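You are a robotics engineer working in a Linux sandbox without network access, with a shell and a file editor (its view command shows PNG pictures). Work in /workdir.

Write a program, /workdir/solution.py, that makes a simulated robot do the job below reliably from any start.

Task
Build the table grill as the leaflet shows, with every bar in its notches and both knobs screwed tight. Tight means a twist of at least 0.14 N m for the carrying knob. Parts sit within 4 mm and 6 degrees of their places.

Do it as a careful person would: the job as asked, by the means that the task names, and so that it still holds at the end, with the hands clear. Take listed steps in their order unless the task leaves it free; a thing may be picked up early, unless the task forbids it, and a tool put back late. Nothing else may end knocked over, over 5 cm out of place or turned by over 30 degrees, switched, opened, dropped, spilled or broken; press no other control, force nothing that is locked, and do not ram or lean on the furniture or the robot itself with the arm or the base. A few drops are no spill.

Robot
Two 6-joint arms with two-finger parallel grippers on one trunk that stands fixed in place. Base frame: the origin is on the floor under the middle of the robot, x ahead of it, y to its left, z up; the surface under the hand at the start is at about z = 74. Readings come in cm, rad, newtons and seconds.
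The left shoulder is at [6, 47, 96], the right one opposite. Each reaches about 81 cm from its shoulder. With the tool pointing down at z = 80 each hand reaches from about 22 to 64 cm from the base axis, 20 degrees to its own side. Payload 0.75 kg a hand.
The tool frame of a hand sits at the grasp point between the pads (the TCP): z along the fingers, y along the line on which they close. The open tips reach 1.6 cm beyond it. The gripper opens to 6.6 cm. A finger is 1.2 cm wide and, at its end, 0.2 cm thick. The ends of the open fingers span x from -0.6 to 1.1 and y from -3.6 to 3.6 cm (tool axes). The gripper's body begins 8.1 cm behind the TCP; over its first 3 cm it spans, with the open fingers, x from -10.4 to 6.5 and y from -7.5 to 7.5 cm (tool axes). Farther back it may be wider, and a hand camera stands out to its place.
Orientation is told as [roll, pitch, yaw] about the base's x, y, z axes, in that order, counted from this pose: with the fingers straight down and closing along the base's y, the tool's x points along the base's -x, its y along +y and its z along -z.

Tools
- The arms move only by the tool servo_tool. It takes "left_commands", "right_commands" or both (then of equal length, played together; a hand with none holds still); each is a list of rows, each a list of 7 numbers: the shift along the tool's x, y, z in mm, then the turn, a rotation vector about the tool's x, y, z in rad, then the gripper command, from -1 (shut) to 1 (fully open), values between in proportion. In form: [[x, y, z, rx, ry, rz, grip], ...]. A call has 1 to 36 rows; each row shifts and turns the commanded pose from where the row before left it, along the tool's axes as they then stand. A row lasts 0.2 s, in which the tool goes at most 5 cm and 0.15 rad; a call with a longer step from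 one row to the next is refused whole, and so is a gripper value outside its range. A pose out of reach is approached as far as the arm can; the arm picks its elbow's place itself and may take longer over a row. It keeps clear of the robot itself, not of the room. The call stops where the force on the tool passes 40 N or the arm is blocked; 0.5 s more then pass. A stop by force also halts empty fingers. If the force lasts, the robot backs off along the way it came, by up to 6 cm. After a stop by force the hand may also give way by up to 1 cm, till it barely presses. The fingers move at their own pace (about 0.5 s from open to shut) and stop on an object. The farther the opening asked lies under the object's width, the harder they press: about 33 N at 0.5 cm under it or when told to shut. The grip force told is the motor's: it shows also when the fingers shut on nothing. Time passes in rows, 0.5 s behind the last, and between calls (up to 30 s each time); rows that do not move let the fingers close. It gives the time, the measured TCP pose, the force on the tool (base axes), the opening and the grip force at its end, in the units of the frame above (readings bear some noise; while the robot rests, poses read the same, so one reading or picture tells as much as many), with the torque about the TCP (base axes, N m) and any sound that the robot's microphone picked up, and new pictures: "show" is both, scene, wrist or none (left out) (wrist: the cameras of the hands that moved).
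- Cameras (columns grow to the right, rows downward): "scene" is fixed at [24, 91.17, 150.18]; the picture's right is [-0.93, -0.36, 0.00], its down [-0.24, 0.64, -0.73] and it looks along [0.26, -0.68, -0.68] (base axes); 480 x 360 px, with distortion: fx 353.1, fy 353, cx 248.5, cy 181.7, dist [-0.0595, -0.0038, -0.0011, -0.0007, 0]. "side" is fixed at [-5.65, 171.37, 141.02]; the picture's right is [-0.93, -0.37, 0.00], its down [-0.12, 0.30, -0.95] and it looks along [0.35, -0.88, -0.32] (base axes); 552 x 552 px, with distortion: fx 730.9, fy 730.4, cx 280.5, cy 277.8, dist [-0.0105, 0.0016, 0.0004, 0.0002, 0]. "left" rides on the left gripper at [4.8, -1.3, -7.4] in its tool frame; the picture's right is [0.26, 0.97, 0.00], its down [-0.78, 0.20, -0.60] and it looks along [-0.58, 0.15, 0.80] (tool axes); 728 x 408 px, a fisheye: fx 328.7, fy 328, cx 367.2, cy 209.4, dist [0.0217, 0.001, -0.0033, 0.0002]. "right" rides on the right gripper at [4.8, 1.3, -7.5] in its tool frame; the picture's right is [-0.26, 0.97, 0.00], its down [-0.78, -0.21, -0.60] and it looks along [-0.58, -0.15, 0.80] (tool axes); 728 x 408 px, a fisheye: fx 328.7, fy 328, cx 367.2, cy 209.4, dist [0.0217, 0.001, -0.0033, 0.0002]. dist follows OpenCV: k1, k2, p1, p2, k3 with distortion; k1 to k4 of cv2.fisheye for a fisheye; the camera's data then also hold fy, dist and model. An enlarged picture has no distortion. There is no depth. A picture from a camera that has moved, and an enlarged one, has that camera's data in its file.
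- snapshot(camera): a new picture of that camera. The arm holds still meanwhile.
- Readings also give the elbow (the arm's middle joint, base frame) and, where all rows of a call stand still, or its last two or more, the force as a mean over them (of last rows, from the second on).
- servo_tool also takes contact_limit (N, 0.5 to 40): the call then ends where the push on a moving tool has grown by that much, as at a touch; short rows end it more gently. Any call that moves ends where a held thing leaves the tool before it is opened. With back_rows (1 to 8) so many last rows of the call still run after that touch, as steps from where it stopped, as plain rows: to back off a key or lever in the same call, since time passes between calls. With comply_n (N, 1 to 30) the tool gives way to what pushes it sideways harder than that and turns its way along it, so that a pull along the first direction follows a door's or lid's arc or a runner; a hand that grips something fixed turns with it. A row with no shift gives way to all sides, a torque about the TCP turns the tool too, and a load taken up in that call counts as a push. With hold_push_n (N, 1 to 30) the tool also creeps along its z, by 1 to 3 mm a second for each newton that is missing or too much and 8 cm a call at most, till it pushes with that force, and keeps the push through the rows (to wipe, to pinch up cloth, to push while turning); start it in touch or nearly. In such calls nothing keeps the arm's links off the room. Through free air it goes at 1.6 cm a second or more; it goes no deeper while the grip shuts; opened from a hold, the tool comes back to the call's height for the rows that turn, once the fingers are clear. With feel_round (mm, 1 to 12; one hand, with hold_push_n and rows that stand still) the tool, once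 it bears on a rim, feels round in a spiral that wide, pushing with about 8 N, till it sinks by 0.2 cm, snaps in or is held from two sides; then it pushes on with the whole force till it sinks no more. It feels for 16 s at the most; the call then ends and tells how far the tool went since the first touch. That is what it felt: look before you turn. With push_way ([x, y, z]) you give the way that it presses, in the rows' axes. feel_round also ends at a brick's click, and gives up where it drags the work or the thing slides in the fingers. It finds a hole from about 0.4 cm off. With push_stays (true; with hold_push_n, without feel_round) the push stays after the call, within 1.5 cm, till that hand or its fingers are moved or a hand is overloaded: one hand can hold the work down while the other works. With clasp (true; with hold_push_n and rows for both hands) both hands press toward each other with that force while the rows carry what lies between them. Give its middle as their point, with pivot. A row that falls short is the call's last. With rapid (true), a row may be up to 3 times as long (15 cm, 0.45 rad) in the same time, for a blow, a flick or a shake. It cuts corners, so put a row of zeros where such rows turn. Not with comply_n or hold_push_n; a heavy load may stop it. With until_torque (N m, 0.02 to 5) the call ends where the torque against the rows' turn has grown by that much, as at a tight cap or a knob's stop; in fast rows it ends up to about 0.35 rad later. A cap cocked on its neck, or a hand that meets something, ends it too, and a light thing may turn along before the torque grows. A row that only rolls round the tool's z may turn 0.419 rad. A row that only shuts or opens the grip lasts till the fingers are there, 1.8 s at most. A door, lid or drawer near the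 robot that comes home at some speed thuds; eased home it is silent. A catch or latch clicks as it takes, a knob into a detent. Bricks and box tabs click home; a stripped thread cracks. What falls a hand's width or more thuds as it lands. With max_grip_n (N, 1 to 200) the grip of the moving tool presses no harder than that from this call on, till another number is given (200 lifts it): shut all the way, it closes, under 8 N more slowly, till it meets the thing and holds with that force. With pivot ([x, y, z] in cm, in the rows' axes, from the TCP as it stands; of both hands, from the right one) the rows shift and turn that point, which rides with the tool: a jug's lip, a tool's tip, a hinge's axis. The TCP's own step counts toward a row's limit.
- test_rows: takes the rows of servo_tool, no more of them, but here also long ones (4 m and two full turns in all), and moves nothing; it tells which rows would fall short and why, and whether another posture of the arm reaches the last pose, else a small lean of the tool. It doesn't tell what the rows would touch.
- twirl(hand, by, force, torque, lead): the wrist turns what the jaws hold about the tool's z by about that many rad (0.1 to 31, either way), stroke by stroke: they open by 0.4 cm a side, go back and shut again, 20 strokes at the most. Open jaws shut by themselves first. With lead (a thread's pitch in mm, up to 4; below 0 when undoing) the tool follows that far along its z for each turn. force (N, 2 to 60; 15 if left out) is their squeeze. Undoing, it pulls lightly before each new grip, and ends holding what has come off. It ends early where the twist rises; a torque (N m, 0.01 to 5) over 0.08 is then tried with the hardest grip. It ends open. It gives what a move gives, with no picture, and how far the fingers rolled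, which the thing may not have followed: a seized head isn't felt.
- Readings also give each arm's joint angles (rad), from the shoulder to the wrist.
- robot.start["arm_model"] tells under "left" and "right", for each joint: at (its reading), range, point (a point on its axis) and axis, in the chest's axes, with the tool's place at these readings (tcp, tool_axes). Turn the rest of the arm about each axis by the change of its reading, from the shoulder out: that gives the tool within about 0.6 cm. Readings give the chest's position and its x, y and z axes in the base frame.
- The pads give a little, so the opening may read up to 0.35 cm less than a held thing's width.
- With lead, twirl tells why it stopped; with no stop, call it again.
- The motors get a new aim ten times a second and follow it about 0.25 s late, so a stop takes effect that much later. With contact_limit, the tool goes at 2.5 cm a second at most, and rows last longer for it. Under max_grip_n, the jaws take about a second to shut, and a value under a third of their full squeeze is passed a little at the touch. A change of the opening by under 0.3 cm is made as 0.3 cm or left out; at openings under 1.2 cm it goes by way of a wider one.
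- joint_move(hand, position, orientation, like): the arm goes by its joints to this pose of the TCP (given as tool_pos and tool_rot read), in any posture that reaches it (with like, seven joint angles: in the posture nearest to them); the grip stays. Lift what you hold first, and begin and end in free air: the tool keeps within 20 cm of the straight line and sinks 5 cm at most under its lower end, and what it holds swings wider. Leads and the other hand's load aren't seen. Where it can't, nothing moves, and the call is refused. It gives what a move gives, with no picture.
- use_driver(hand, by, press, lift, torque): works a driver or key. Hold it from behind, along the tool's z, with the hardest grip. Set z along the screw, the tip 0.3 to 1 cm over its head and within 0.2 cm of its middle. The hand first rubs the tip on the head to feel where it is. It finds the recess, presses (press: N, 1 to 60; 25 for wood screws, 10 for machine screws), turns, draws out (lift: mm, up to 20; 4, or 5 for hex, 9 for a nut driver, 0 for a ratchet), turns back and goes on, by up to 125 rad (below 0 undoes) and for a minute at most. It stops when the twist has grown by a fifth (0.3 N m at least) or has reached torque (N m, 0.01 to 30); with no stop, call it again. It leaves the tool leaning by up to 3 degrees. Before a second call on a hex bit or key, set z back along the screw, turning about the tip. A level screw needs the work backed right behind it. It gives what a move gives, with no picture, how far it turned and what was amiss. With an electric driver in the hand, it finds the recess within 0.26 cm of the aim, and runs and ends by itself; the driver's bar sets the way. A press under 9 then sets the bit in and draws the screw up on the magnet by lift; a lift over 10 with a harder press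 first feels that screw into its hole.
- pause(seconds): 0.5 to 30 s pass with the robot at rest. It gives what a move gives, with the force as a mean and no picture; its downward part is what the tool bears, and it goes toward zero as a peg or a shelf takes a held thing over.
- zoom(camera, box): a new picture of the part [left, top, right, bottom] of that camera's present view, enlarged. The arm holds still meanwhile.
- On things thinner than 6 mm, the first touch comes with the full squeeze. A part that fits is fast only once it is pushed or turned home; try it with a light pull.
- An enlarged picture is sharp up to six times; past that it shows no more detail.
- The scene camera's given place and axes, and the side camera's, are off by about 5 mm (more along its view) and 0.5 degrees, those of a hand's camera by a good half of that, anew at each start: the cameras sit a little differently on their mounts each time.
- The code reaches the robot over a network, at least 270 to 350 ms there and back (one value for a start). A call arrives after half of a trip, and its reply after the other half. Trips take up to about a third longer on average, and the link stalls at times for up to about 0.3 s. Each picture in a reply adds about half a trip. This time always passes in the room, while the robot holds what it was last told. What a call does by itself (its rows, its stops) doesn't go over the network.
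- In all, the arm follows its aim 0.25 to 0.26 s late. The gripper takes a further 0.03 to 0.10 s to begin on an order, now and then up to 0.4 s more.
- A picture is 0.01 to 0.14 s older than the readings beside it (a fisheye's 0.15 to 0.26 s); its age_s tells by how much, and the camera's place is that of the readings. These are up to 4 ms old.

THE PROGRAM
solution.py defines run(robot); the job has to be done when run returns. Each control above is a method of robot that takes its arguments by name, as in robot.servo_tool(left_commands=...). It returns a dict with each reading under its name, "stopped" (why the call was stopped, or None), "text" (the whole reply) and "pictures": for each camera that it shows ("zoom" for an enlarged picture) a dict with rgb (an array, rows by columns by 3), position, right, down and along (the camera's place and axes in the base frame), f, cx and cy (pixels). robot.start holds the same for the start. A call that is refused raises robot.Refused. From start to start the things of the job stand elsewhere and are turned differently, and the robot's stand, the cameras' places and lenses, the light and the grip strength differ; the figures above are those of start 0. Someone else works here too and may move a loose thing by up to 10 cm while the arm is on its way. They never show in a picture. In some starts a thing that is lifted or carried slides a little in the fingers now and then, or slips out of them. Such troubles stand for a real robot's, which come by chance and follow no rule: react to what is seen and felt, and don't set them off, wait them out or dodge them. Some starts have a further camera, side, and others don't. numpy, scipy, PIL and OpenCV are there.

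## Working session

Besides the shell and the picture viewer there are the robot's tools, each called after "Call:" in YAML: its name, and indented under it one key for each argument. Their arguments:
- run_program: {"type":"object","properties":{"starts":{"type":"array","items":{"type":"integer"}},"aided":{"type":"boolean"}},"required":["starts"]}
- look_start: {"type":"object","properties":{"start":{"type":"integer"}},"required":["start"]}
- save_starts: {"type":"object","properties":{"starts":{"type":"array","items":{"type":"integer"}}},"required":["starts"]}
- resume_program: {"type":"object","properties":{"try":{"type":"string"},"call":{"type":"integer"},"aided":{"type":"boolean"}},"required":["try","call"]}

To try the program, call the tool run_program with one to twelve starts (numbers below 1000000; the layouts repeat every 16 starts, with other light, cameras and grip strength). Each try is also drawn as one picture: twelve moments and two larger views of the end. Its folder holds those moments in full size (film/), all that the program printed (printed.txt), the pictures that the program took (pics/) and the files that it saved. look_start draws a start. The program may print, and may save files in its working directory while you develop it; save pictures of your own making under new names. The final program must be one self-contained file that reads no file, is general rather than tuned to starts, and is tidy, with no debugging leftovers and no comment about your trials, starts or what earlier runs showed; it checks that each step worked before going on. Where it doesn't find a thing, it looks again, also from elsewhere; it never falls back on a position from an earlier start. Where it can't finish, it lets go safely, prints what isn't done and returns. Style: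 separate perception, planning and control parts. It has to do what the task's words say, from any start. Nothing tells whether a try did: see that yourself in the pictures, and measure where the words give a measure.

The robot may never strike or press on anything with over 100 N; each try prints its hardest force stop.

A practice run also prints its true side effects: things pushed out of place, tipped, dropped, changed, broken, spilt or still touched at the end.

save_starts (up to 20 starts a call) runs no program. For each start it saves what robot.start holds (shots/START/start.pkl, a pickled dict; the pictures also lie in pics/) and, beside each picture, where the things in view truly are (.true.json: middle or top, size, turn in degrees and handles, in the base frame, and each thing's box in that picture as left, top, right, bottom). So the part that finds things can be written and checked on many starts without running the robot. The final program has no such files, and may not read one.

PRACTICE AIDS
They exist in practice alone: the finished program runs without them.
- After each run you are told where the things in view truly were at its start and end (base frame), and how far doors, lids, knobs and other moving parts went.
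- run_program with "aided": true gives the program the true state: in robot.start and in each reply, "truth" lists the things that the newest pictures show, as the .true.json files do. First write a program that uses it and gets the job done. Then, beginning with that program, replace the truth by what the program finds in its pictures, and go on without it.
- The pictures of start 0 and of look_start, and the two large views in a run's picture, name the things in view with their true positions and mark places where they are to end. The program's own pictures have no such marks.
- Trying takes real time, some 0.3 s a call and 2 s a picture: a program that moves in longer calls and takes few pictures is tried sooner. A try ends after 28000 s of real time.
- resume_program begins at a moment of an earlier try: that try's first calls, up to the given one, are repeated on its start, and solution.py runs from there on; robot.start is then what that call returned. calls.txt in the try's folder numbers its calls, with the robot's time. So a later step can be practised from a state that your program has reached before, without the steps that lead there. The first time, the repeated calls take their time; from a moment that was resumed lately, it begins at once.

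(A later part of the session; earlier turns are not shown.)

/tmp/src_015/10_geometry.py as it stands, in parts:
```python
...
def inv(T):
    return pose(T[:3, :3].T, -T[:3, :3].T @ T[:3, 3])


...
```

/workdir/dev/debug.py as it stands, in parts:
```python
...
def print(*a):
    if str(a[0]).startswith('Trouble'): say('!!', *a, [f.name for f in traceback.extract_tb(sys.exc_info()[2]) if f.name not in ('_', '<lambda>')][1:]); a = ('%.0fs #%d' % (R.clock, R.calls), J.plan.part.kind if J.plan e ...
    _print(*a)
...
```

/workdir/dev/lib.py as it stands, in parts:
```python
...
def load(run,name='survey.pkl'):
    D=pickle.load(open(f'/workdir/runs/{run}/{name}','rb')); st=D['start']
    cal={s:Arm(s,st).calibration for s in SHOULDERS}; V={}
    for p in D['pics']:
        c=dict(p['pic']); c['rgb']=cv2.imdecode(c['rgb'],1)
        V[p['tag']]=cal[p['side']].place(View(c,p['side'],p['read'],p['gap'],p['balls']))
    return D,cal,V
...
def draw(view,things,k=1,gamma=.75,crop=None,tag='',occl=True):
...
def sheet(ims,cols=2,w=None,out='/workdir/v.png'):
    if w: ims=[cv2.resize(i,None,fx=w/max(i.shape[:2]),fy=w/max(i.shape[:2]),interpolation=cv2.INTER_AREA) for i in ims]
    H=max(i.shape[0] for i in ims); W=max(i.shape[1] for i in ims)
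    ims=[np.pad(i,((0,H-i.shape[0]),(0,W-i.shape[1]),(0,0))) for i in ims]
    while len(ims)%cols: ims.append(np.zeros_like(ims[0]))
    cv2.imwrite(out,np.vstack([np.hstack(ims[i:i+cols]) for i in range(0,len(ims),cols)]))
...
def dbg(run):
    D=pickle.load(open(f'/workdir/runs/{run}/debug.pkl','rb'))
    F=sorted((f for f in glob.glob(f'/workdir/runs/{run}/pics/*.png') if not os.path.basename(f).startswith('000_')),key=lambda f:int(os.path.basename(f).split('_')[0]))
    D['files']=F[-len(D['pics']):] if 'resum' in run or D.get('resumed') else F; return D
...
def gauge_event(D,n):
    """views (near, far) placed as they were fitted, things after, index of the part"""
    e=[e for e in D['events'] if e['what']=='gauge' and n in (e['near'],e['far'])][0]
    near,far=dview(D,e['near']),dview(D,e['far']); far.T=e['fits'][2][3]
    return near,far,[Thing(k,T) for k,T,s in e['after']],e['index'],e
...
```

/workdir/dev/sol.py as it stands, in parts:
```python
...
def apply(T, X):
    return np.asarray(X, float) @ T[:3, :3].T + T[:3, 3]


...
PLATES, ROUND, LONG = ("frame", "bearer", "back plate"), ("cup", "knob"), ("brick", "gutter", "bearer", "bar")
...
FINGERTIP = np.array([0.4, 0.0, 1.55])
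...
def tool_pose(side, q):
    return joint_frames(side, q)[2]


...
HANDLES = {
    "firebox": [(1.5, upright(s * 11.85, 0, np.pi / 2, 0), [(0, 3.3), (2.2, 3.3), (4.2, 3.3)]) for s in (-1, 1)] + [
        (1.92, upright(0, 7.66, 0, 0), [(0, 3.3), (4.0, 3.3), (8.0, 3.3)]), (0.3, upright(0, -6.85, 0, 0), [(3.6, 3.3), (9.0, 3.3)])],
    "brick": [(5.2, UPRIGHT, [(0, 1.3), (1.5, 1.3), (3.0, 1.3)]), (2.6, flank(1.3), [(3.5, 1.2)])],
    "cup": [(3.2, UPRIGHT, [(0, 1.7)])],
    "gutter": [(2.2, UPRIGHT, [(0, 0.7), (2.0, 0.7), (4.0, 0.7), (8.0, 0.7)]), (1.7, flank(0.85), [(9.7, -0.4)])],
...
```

```bash
cd /workdir/dev; sed -n '/== back plate/,$p' ../runs/025_start66/log.txt | grep -v "inspect " | cut -c1-215 | awk 'NR<22 || NR>34'; cat ../runs/025_start76/log.txt | cut -c1-200
```

```text
1418s #669 == back plate right from [ 45.91 -40.36] to seat [0.   8.14] tilt 30 tip [0.  0.  9.2] lean 0
1424s #671   locate 179 back plate 0.87/204 [0.3 -7.4 0.4 | -4.4 0.0 0.5]
1432s #675   aim [-0.9  1.3  0.3] in 1
1436s #677   lower [-0.4  0.9 -0.5] [-1.4  0.4 -1.2]
1438s #678   closed [0.19]
1452s #684   gauge 180 181 anch 0.67/700 0.69/700 0.75/195[-1.5 0.2 -1.4 | 0.2 0.4 -0.1] 0.93/128[0.0 -0.8 0.1 | -0.3 0.0 0.1] seat [1.1 12.2 38.9 | 0.1 -0.6 -0.1]
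1463s #689   gauge 182 183 anch 0.67/700 0.67/700 0.67/143[-0.1 0.9 0.5 | 0.5 -0.5 -0.2] 0.95/128[0.0 -0.8 0.0 | -0.4 0.2 0.2] seat [1.7 -0.6 27.3 | 0.0 -0.4 -0.2]
1468s #691   aim [-0.2 -0.3  0.3] in 1
1476s #695   lower [0.1 0.3 0.1] [-0.4  0.   0.8] [0.1 0.3 0.8] [0.1 0.5 1.7]
1476s #697   gauge 184 185 anch 0.71/700 0.64/700 0.64/111[-0.4 0.2 -0.2 | 0.1 0.3 -0.1] 0.90/103[-0.2 -4.5 -0.2 | -4.8 -0.0 -0.0] seat [-0.6 -4.0 -0.2 | -4.7 0.0 -0.1]
1483s #702   gauge 186 187 anch 0.65/700 0.67/700 0.65/134[-0.1 2.5 0.3 | 2.0 -1.7 -1.9] 0.93/133[0.7 1.6 0.1 | 2.5 1.7 1.9] seat [0.7 3.5 28.9 | 4.7 -0.2 -0.1]
1494s #706   aim [ 0.5 -0.   1.1] in 2
1499s #709   lower [0.3 0.5 2.6] [0.9 1.  5.2] [ 4.4 -1.7  7.8]
1499s #711   gauge 188 189 anch 0.70/700 0.67/700 0.62/137[-1.1 -0.4 0.8 | -0.3 1.2 0.1] 0.93/111[0.5 -3.2 -0.7 | -3.9 0.2 0.4] seat [1.4 0.1 13.5 | -4.1 1.9 -0.1]
1507s #716   gauge 190 191 anch 0.70/700 0.68/700 0.56/147[-0.5 2.6 -0.9 | 1.1 -0.4 -1.2] 0.92/132[0.1 1.0 1.1 | 3.1 0.6 0.6] seat [-1.1 4.2 30.7 | 4.3 0.4 -0.8]
1513s #718   aim [ 0.7 -0.2 -0.2] in 1
1520s #722   lower [-0.6  0.5  0.1] [-0.2  0.9 -0.1] [-1.3  0.6 -2.5] [-0.8  1.4  1.8]
1520s #724   gauge 192 193 anch 0.68/700 0.64/700 0.60/120[-0.2 0.2 0.1 | 0.1 0.0 -0.0] 0.93/105[-0.1 -4.3 -0.3 | -4.6 -0.1 -0.1] seat [-0.7 -3.5 0.1 | -4.7 -0.2 -0.1]
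1528s #729   gauge 194 195 anch 0.66/700 0.68/700 0.56/144[0.3 2.4 -0.5 | 1.0 -1.1 -1.0] 0.92/170[1.0 -2.4 0.6 | -0.9 0.7 1.2] seat [0.7 -0.4 29.4 | -0.0 -0.4 0.3]
1533s #731   aim [-0.4 -0.  -1.6] in 1
1540s #735   lower [-0.6 -0.6 -0.9] [-0.5 -0.4  1.2] [-0.2  0.2  1.8] [-0.3  0.4  2.1]
1607s #778 !! Trouble: the back plate does not go into its seat. ['assemble', 'carry_out', 'deliver', 'seat']
1607s #778 == recover
1653s #799   recovered firebox:1 brick:3 cup:1 gutter:1 frame:2 bearer:2 bar:6 back plate:1 knob:2 rack:1 leaflet:1
1671s #803   gauge 219 220 anch 0.70/700 0.71/700 0.55/114[-1.8 -0.7 0.9 | -1.1 0.5 0.9] 0.86/84[0.5 -0.2 0.0 | 0.2 -0.4 -0.7] seat [-2.3 7.1 42.1 | -1.0 -0.4 0.7]
1679s #808   gauge 221 222 anch 0.68/700 0.72/700 0.76/102[-0.5 1.6 0.4 | 1.6 0.3 0.4] 0.89/169[0.3 -0.8 -0.2 | -0.7 -0.4 -0.4] seat [-0.9 -0.2 28.6 | 0.8 -0.2 0.2]
1688s #812   aim [-0.1  0.3 -0.2] in 2
1695s #816   lower [-0.6  0.3  0.7] [-1.1  0.  -2.1] [-0.8  0.5  1.1] [-0.9  0.4  1.4]
1695s #818   gauge 223 224 anch 0.67/700 0.73/700 0.87/69[0.0 0.1 0.7 | 0.3 0.2 0.0] 0.89/84[-0.9 -1.4 -0.5 | -1.8 -0.2 -0.2] seat [-1.7 -2.0 -0.1 | -1.4 0.1 -0.0]
1701s #822   gauge 225 226 anch 0.63/700 0.74/700 0.09/135[-0.6 2.2 0.2 | -1.8 -0.1 -0.1] 0.64/118[0.3 -1.5 -0.1 | 1.3 0.1 -0.3] seat [-1.4 -3.5 -0.2 | -0.1 0.2 -0.4]
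1701s #822 !! Trouble: the back plate did not stay in its seat. ['deliver', 'confirm']
1701s #822 == recover
1809s #871   recovered firebox:1 brick:3 cup:1 gutter:1 frame:2 bearer:2 bar:6 back plate:1 knob:2 rack:1 leaflet:1
1809s #871 !! Trouble: no arm can bring a back plate to its place. ['assemble', 'next_transfer']
1846s #874 end
 226s #98 survey cup:0
 226s #98 == knob left from [ 38.24 -12.53] to spot [40. 32.] tilt 40 tip [ 0.54 -0.54  2.06] lean 0
 269s #101   locate 46 knob 0.33/90 [-1.3 3.8 -0.4 | -0.0 0.0 -0.2]
 269s #101 !! Trouble: the knob is not where it was. ['bring_firebox', 'run_errands', 'carry_out', 'take', 'grasp', 'reach_for', 'locate']
 269s #101 == recover
 464s #188   recovered firebox:1 brick:3 cup:0 gutter:1 frame:2 bearer:2 bar:6 back plate:1 knob:2 rack:1 leaflet:1
 464s #188 == knob left from [ 30.76 -12.01] to spot [40. 32.] tilt 30 tip [-0.11 -0.27  1.54] lean 0
 504s #191   locate 86 knob 0.75/106 [-3.3 1.6 -0.2 | -0.0 0.1 0.2]
 512s #195   aim [-1.4 -1.2 -0.5] in 1
 516s #197   lower [-1.5 -0.7  4.3] [-0.3 -2.8  6.4]
 516s #197 !! Trouble: the fingers do not get round the knob. ['bring_firebox', 'run_errands', 'carry_out', 'take', 'grasp', 'reach_for']
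 516s #197 == recover
 580s #233   recovered firebox:1 brick:3 cup:1 gutter:1 frame:2 bearer:2 bar:6 back plate:1 knob:2 rack:1 leaflet:1
 580s #233 == knob left from [ 30.75 -12.12] to spot [40. 32.] tilt 30 tip [-0.54 -0.54  1.82] lean 0
 620s #236   locate 102 knob 0.80/81 [-0.4 1.9 0.6 | -0.0 0.0 -0.0]
 631s #242 !! Trouble: something is in the way of the left hand. ['bring_firebox', 'run_errands', 'carry_out', 'take', 'grasp', 'reach_for', 'aim']
 642s #246 end
```

```bash
cd /workdir/dev; export OMP_NUM_THREADS=1; cat > t.py <<'E'
from lib import *
D=dbg('025_start66'); ims=[]
for n in (184,225):
    near,far,th,i,e=gauge_event(D,n)
    for v in (near,far):
        im=draw(v,[th[i]]+[t for t in th if t is not th[i]][:0],2 if v is near else 1,.8,tag=str(v.n)); ims.append(im)
sheet(ims,2,800)
E
python3 t.py
```

```text
(no output)
```

View /workdir/v.png

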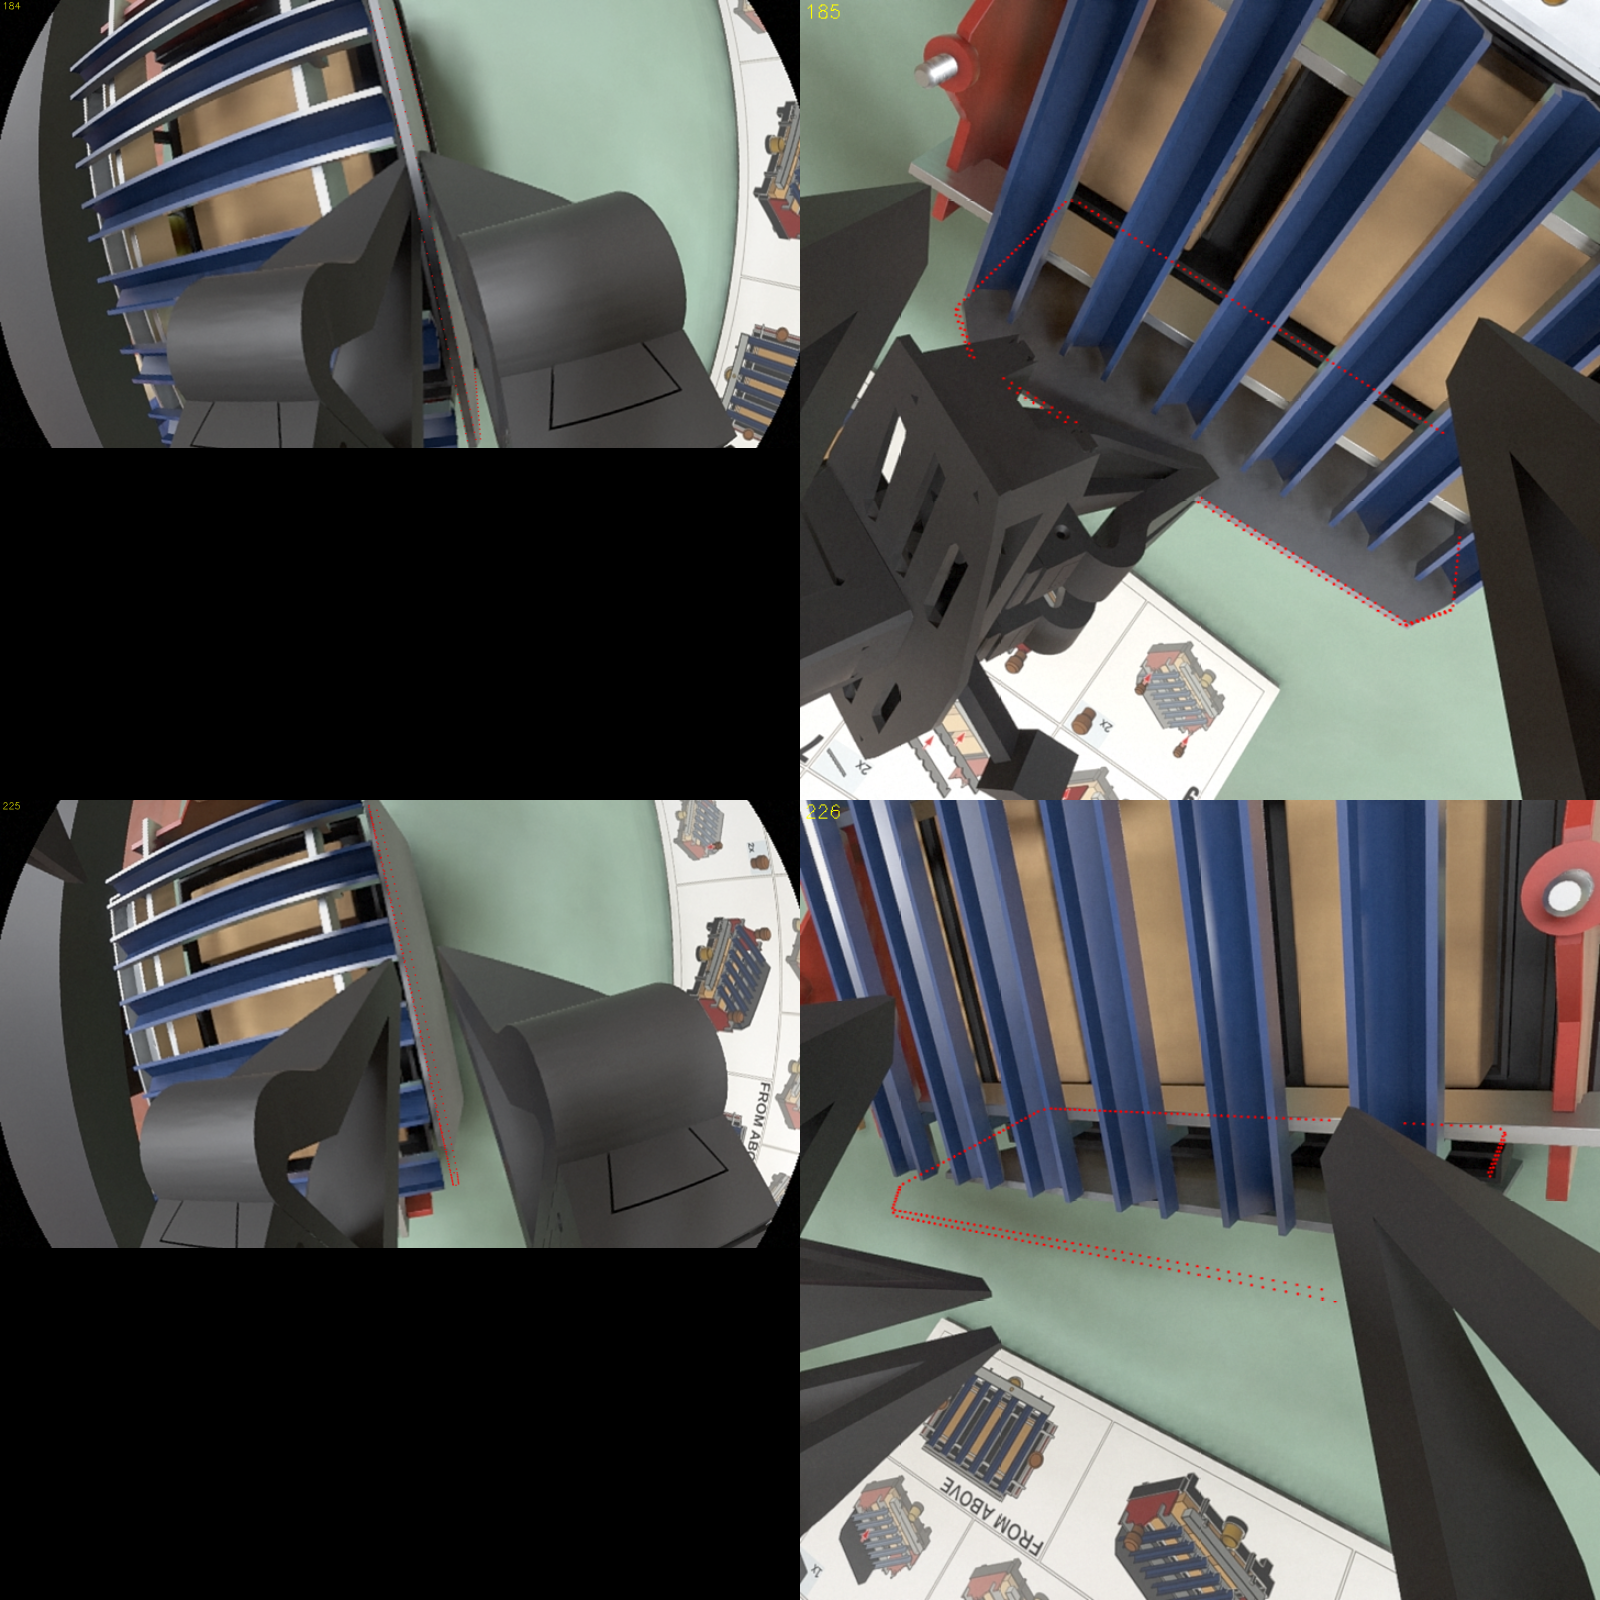

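```bash
cd /workdir/dev; export OMP_NUM_THREADS=1; cat > t.py <<'E'
from lib import *
D=dbg('025_start66'); ims=[]
for n in (180,182,184,221,223):
    near,far,th,i,e=gauge_event(D,n)
    for tt in ([],[th[i],th[0]]):
        im=draw(near,tt,3,.7)[0:560,930:1290].copy(); cv2.putText(im,str(n),(4,20),0,.7,(0,0,255),2); ims.append(im)
sheet(ims[::2]+ims[1::2],5,450)
E
python3 t.py
```

```text
(no output)
```

View /workdir/v.png

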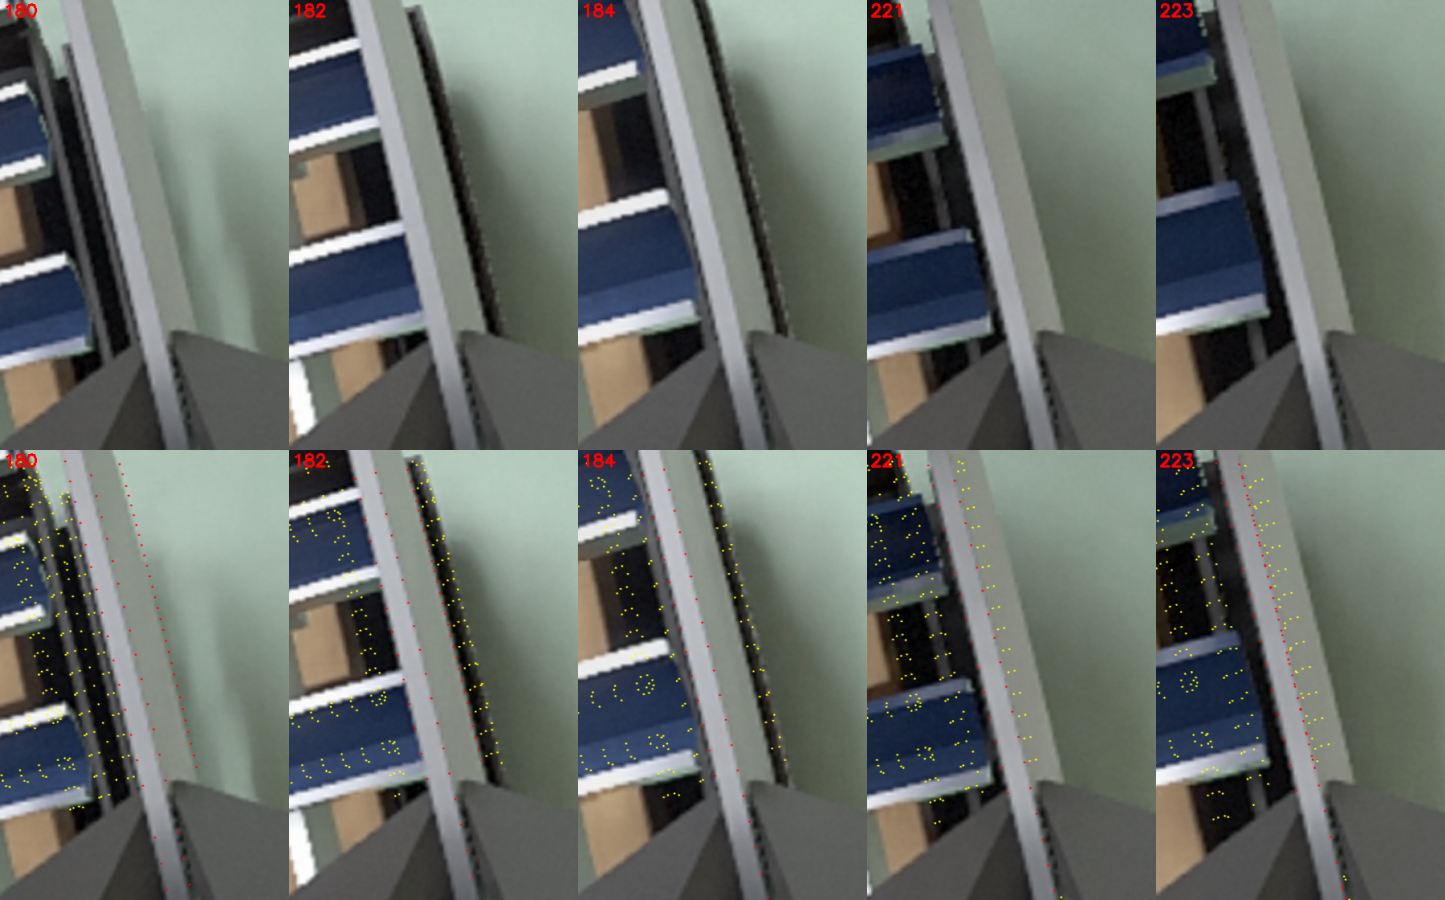

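```bash
cd /workdir/dev; export OMP_NUM_THREADS=1; cat > h2.py <<'E'
from lib import *
from collections import defaultdict
S=defaultdict(list); S2=defaultdict(list)
for run in sorted(os.path.basename(p) for p in glob.glob('/workdir/runs/02[1-9]_*')):
    if not os.path.exists(f'/workdir/runs/{run}/debug.pkl') or run=='025_start66': continue
    D=pickle.load(open(f'/workdir/runs/{run}/debug.pkl','rb')); prev=None
    for e in D['events']:
        if e['what']!='gauge': prev=None; continue
        p=D['pics'][e['near']]; w=HANDLES[e['kind']][0][0]
        if p['gap']>w+.3 or not e['best'].share: continue
        H=inv(p['T']@inv(p['mount']))@e['best'].T
        if e['kind'] in ROUND: z=H[:3,2]; c=apply(H,(0,0,2.2)); d=np.array([np.degrees(z[1]),0,10*c[1]])
        else:
            y=H[:3,1]*np.sign(H[1,1]); d=np.array([np.degrees(H[1,2]),np.degrees(H[1,0]*np.sign(H[0,0])),10*(y@(H[:3,3]-FINGERTIP))])
        tip=apply(inv(H),FINGERTIP); d=np.r_[d,10*tip[0]*(e['kind'] not in ROUND),10*tip[2],np.degrees(math.atan2(H[0,2],-H[2,2]))]
        S[e['kind']].append(d[:3])
        if prev is not None: S2[e['kind']].append(d-prev)
        prev=d
for k,v in S.items():
    v=np.array(v); w=np.array(S2[k]); print('%-10s'%k,len(v),'roll,yaw,y mean',v.mean(0),'sd',v.std(0),'p99',np.percentile(abs(v),99,axis=0),'max',abs(v).max(0)); print('     change sd',w.std(0),'max',abs(w).max(0))
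E
python3 h2.py
```

```text
brick      290 roll,yaw,y mean [-0.16  0.06  0.07] sd [1.12 0.24 0.23] p99 [2.7  0.77 1.05] max [11.16  0.96  1.29]
     change sd [0.85 0.08 0.18 0.51 0.52 0.27] max [6.28 0.69 2.11 4.96 5.03 2.78]
cup        106 roll,yaw,y mean [0.1 0.  0.1] sd [0.41 0.   0.18] p99 [1.4  0.   0.47] max [1.65 0.   0.5 ]
     change sd [0.3  0.   0.06 0.   0.24 0.93] max [1.61 0.   0.15 0.   1.06 5.56]
gutter     90 roll,yaw,y mean [ 0.96  0.05 -0.02] sd [1.77 0.19 0.32] p99 [4.92 0.57 0.78] max [5.29 0.57 1.08]
     change sd [0.46 0.03 0.19 0.31 0.21 0.16] max [1.83 0.11 1.37 1.03 0.57 0.48]
frame      184 roll,yaw,y mean [-0.08  0.15  0.1 ] sd [0.27 0.2  0.22] p99 [0.85 0.59 0.55] max [1.25 0.76 0.77]
     change sd [0.29 0.17 0.11 0.21 0.82 0.55] max [0.89 0.67 0.42 0.83 7.86 4.21]
bearer     160 roll,yaw,y mean [0.14 0.2  0.01] sd [0.27 0.13 0.22] p99 [0.78 0.46 0.63] max [0.89 0.56 0.65]
     change sd [0.16 0.09 0.06 0.16 0.26 0.28] max [0.64 0.24 0.19 0.51 0.99 2.18]
bar        469 roll,yaw,y mean [0.04 0.   0.09] sd [0.59 0.23 0.2 ] p99 [1.24 0.69 0.6 ] max [6.87 0.82 1.75]
     change sd [0.37 0.06 0.14 0.55 0.21 0.46] max [3.92 0.4  2.07 7.01 1.33 6.45]
back plate 67 roll,yaw,y mean [-0.2   0.07  0.03] sd [0.32 0.18 0.23] p99 [1.09 0.45 0.52] max [1.2 0.5 0.6]
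     change sd [0.37 0.1  0.1  0.45 0.61 1.1 ] max [1.14 0.28 0.22 1.75 3.63 7.38]
knob       123 roll,yaw,y mean [0.06 0.   0.13] sd [0.62 0.   0.21] p99 [3.45 0.   0.67] max [4.15 0.   0.98]
     change sd [0.23 0.   0.07 0.   0.49 0.52] max [1.34 0.   0.34 0.   3.14 2.11]
```

```bash
cd /workdir/dev; export OMP_NUM_THREADS=1; sed -i 's/        S\[e\[.kind.\]\].append(d\[:3\])/        S[e["kind"]].append(d[:3])\n        if abs(d[0])>2.8 and e["kind"]!="gutter" or prev is not None and (abs(d-prev)[3:]>3).any(): print(run,e["near"],e["kind"],d,(d-prev)[3:] if prev is not None else "","%.2f"%e["best"].share)/' h2.py; python3 h2.py | grep "^02"
```

```text
021_start37 87 frame [  0.7    0.39  -0.1  -18.43  57.79  -5.78] [ 0.11 -0.52  4.21] 0.76
021_start37 153 bar [  1.05   0.09  -0.11 -28.22   7.45 -16.2 ] [-7.01 -0.15 -6.45] 0.82
021_start37 162 bar [-5.69 -0.11  1.09 -0.21  8.68 19.94]  0.60
021_start37 164 bar [-3.22 -0.15  0.68 -0.66  7.85 19.88] [-0.45 -0.83 -0.06] 0.71
021_start44 112 frame [  0.85   0.47   0.02 -17.9   55.45 -11.62] [ 0.42 -4.   -1.42] 0.82
021_start44 116 frame [ -0.34   0.01   0.09 -17.83  47.42  -8.62] [ 0.28 -7.86  1.35] 0.80
024_start51 37 brick [-0.06 -0.01 -0.06 -0.58 16.36 21.1 ] [-0.08  4.83  1.29] 0.96
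024_start51 249 knob [-0.46  0.   -0.11  0.   13.47 -1.13] [ 0.    3.14 -0.94] 0.85
024_start64 188 back plate [ -1.04   0.06   0.02 -31.53  96.92  33.91] [1.05 3.63 7.38] 0.97
024_start64 235 knob [ 2.81  0.    0.98 -0.    7.23  0.03]  0.60
024_start64 237 knob [ 4.15  0.    0.64 -0.    6.7  -0.11] [ 0.   -0.53 -0.14] 0.71
024_start64 239 knob [ 3.64  0.    0.67 -0.    6.2  -1.17] [ 0.   -0.5  -1.06] 0.75
025_start70 59 cup [-0.19  0.    0.13 -0.   15.72  4.36] [-0.   -1.06 -5.56] 0.66
025_start70 160 bar [  0.36   0.14  -0.1  -21.22   8.02 -14.55] [ 0.47  0.6  -4.31] 0.88
025_start73 50 brick [-5.63  0.96  0.81  0.57 13.58  7.43] [ 4.96 -5.03 -2.78] 0.64
025_start73 52 brick [-10.42   0.79   1.05  -0.44  13.32   7.09] [-1.01 -0.27 -0.35] 0.92
025_start73 54 brick [-11.16   0.89   1.11  -0.24  13.37   7.11] [0.19 0.05 0.02] 0.97
025_start75 139 bar [ -2.95   0.47  -0.32 -26.11   7.56 -29.98] [-4.09 -0.61 -0.22] 0.53
025_start75 141 bar [ -6.87   0.52   0.44 -26.35   7.87 -30.06] [-0.24  0.32 -0.08] 0.50
```

```bash
cd /workdir/dev; export OMP_NUM_THREADS=1; f(){ grep -B$4 -A$5 "gauge $2 " ../runs/$1/log.txt | cut -c1-200; echo; }; f 025_start73 50 x 6 5; f 025_start75 139 x 2 5; f 024_start64 235 x 5 6; cat > t.py <<'E'
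from lib import *
ims=[]
for run,n in (('025_start73',52),('025_start75',141),('024_start64',237)):
    D=dbg(run); near,far,th,i,e=gauge_event(D,n)
    for v in (near,far): ims.append(draw(v,[th[i]],2 if v is near else 1,.8,0,tag=str(v.n)))
sheet(ims[::2]+ims[1::2],3,430)
E
python3 t.py
```

```text
 451s #187   lower [0.3 0.7 0.6] [ 0.7 -0.3  1.4]
 453s #188   closed [5.46]
 465s #193   gauge 46 47 anch 0.75/497 0.82/677 0.45/160[5.0 -1.6 -3.9 | 0.3 -0.7 -0.2] 0.37/85[0.2 0.5 0.0 | -0.8 -0.1 -0.1] seat [4.1 -3.9 17.5 | -1.4 -0.9 -0.3]
 472s #198   gauge 48 49 anch 0.68/523 0.81/676 0.47/160[-0.0 -0.2 -0.1 | -0.2 0.3 -0.0] 0.33/85[-0.2 0.1 -0.1 | -0.5 0.1 -0.1] seat [0.2 0.8 12.9 | 0.1 0.3 -0.2]
 477s #200   aim [ 0.4 -0.6 -0.5] in 1
 480s #202   lower [ 1.   0.9 -0.3] [ 1.5 -1.2  3.1]
 480s #204   gauge 50 51 anch 0.70/557 0.80/662 0.40/103[0.0 0.1 0.1 | -0.2 2.4 0.2] 0.64/86[-5.2 2.1 4.9 | 6.5 0.4 -0.8] seat [-6.6 3.5 6.4 | 6.5 3.1 -0.8]
 488s #209   gauge 52 53 anch 0.78/455 0.80/666 0.64/160[3.6 -0.8 -0.6 | 4.3 0.1 0.3] 0.92/81[-2.5 1.2 0.9 | 0.5 0.3 -0.2] seat [0.9 0.3 13.5 | 4.8 0.3 0.0]
 493s #211   aim [ 0.6 -0.4  0.1] in 1
 497s #213   lower [0.  0.1 0.5] [-0.2  0.4  1.1]
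 497s #215   gauge 54 55 anch 0.78/405 0.81/618 0.85/122[1.0 -0.5 -0.4 | 0.6 -0.3 -0.1] 0.97/80[-1.2 0.6 0.3 | 0.1 0.3 -0.1] seat [-0.1 -0.2 -1.0 | 0.9 -0.1 0.1]
 502s #219   gauge 56 57 anch 0.73/700 0.79/700 0.90/128[0.8 -0.4 -0.4 | -0.6 -0.2 0.2] 0.98/96[-1.1 0.5 0.4 | 0.2 0.2 -0.1] seat [-0.4 -0.1 -1.0 | 0.5 -0.1 0.1]

1153s #556   closed [1.82]
1160s #560   gauge 137 138 anch 0.71/700 0.67/700 0.41/314[2.0 -0.4 1.9 | 1.0 0.4 0.4] 0.53/355[0.8 1.8 -0.3 | 0.1 -0.4 -1.2] seat [8.4 2.9 30.9 | 1.3 -0.1 -0.5]
1170s #565   gauge 139 140 anch 0.65/700 0.67/700 0.51/305[4.9 -0.0 0.3 | 1.7 0.3 0.5] 0.53/363[-0.8 -2.0 0.3 | 0.2 -0.1 -0.3] seat [2.4 -2.6 17.1 | 2.1 0.1 0.2]
1179s #569   aim [-0.3 -0.2 -0.1] in 2
1183s #572   lower [0.8 0.4 1. ] [0.9 0.6 0.8] [ 1.3 -0.9  4. ]
1183s #574   gauge 141 142 anch 0.66/650 0.64/700 0.66/324[0.2 0.2 0.2 | 3.8 0.4 0.4] 0.50/368[0.1 0.3 -0.5 | 0.1 -0.3 -0.5] seat [1.8 -0.3 1.6 | 3.7 -0.1 -0.2]
1189s #578   gauge 143 144 anch 0.69/700 0.65/700 0.84/371[0.2 -0.1 -1.3 | -4.1 0.2 0.2] 0.80/315[0.2 0.8 -0.7 | 0.4 -0.1 -0.3] seat [2.3 0.5 -0.4 | -0.0 0.1 -0.3]
1189s #578 == bar left from [72.09 33.09] to seat [5.4 0. ] tilt 40 tip [6.3 0.  0.9] lean 0

1797s #893 == knob left from [58.8  21.78] to seat [-12.05   0.  ] tilt 0 tip [-0.4   0.    1.05] lean 0
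1802s #895   locate 234 knob 0.80/93 [-0.6 0.3 0.3 | 0.0 -0.0 0.2]
1810s #899   aim [ 0.3 -0.9 -0.3] in 1
1814s #901   lower [-1.7  1.6 -3.7] [-1.4  0.4 -1.5]
1816s #902   closed [2.7]
1832s #908   gauge 235 236 anch 0.63/700 0.84/700 0.52/87[0.8 0.8 2.0 | -1.1 1.2 0.0] 0.60/84[-0.9 0.0 -0.2 | -1.8 -1.2 0.2] seat [-3.6 0.1 32.4 | -2.3 -0.3 0.6]
1832s #908   stud 0.80/209 [-120.7    0.1  120. ] knob off [-3.3 -0.7 32.5]
1843s #913   gauge 237 238 anch 0.61/700 0.83/700 0.72/86[0.2 -0.1 0.1 | -1.6 0.3 0.0] 0.71/84[-0.4 -0.3 0.4 | 0.2 -0.2 -0.1] seat [-0.9 -0.5 20.6 | -1.2 0.2 -0.2]
1843s #913   stud 0.80/201 [-120.6    0.   120. ] knob off [-0.9 -0.8 20.6]
1848s #915   aim [-0.2  0.5  0.7] in 1
1852s #917   lower [0.2 0.2 0.4] [ 0.6 -1.4  2.3]
1852s #919   gauge 239 240 anch 0.57/700 0.77/700 0.78/85[1.1 0.2 0.4 | -0.1 1.3 0.1] 0.75/85[-1.0 -0.2 -0.0 | 0.6 -0.2 -0.1] seat [0.5 -0.1 6.4 | 0.6 0.8 -0.1]
```

View /workdir/v.png

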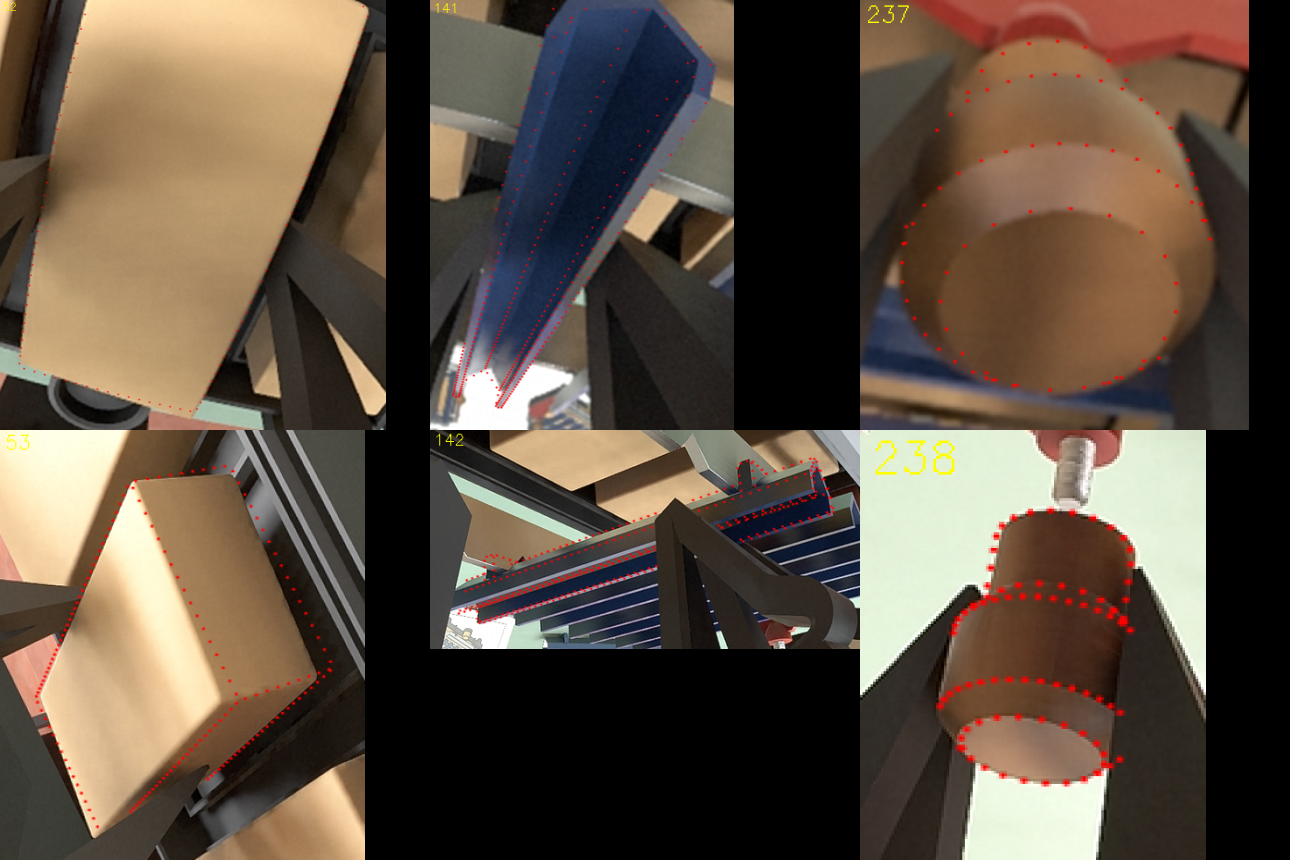

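```bash
cd /workdir/dev; export OMP_NUM_THREADS=1; cat moved.py | head -30; cat > mv2.py <<'E'
from lib import *
for run in sorted(os.path.basename(p) for p in glob.glob('/workdir/runs/0[12]*_*')):
    f=f'/workdir/runs/{run}/debug.pkl'
    if not os.path.exists(f) or run[:3]=='023': continue
    try: D=pickle.load(open(f,'rb'))
    except Exception: continue
    log=open(f'/workdir/runs/{run}/log.txt').read().split('\n') if os.path.exists(f'/workdir/runs/{run}/log.txt') else []
    first=min([int(l.split('#')[1].split()[0]) for l in log if '== drag' in l]+[10**6]); last=None
    for i,p in enumerate(D['pics']):
        t=[t for t in p['truth'] if 'firebox' in t['name']]
        if not t: continue
        c=np.array(t[0]['centre'])
        if last is not None and np.linalg.norm(c-last)>1 and not any('== drag' in l and 0<p['call']-int(l.split('#')[1].split()[0])<45 for l in log): print(run,'pic',i,'call',p['call'],p['side'],(c-last)[:2],'tcp',tool_pose(p['side'],p['read'])[:3,3]-last)
        last=c
E
python3 mv2.py
```

```text
from lib import *
import re
for run in sys.argv[1:]:
    D=pickle.load(open(f'/workdir/runs/{run}/debug.pkl','rb')); seen={}; print(run)
    log=[l for l in open(f'/workdir/runs/{run}/log.txt') if '==' in l]; steps=[(int(re.search(r'#(\d+)',l).group(1)),l.split('==')[1].strip()[:60]) for l in log]
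    for p in D['pics']:
        step=[s for c,s in steps if c<p['call']]; step=step[-1] if step else 'survey'
        for t in p['truth']:
            k=NAMES[t['name']]; c=np.array(t['centre']); old=seen.setdefault(k,[])
            if not old or min(np.linalg.norm(c-o) for o in old)>0.6:
                if step!='survey' and not step.startswith(k) and not (step.startswith('drag') and k=='firebox'): print('  #%d'%p['call'],k,c,t['yaw'],'| during',step)
                old.append(c)
022_start55 pic 21 call 46 right [ 7.7 -3.5] tcp [-3.76 -6.07 13.66]
025_start76 pic 10 call 23 left [-7.6  0. ] tcp [-3.96  6.4  15.  ]
```

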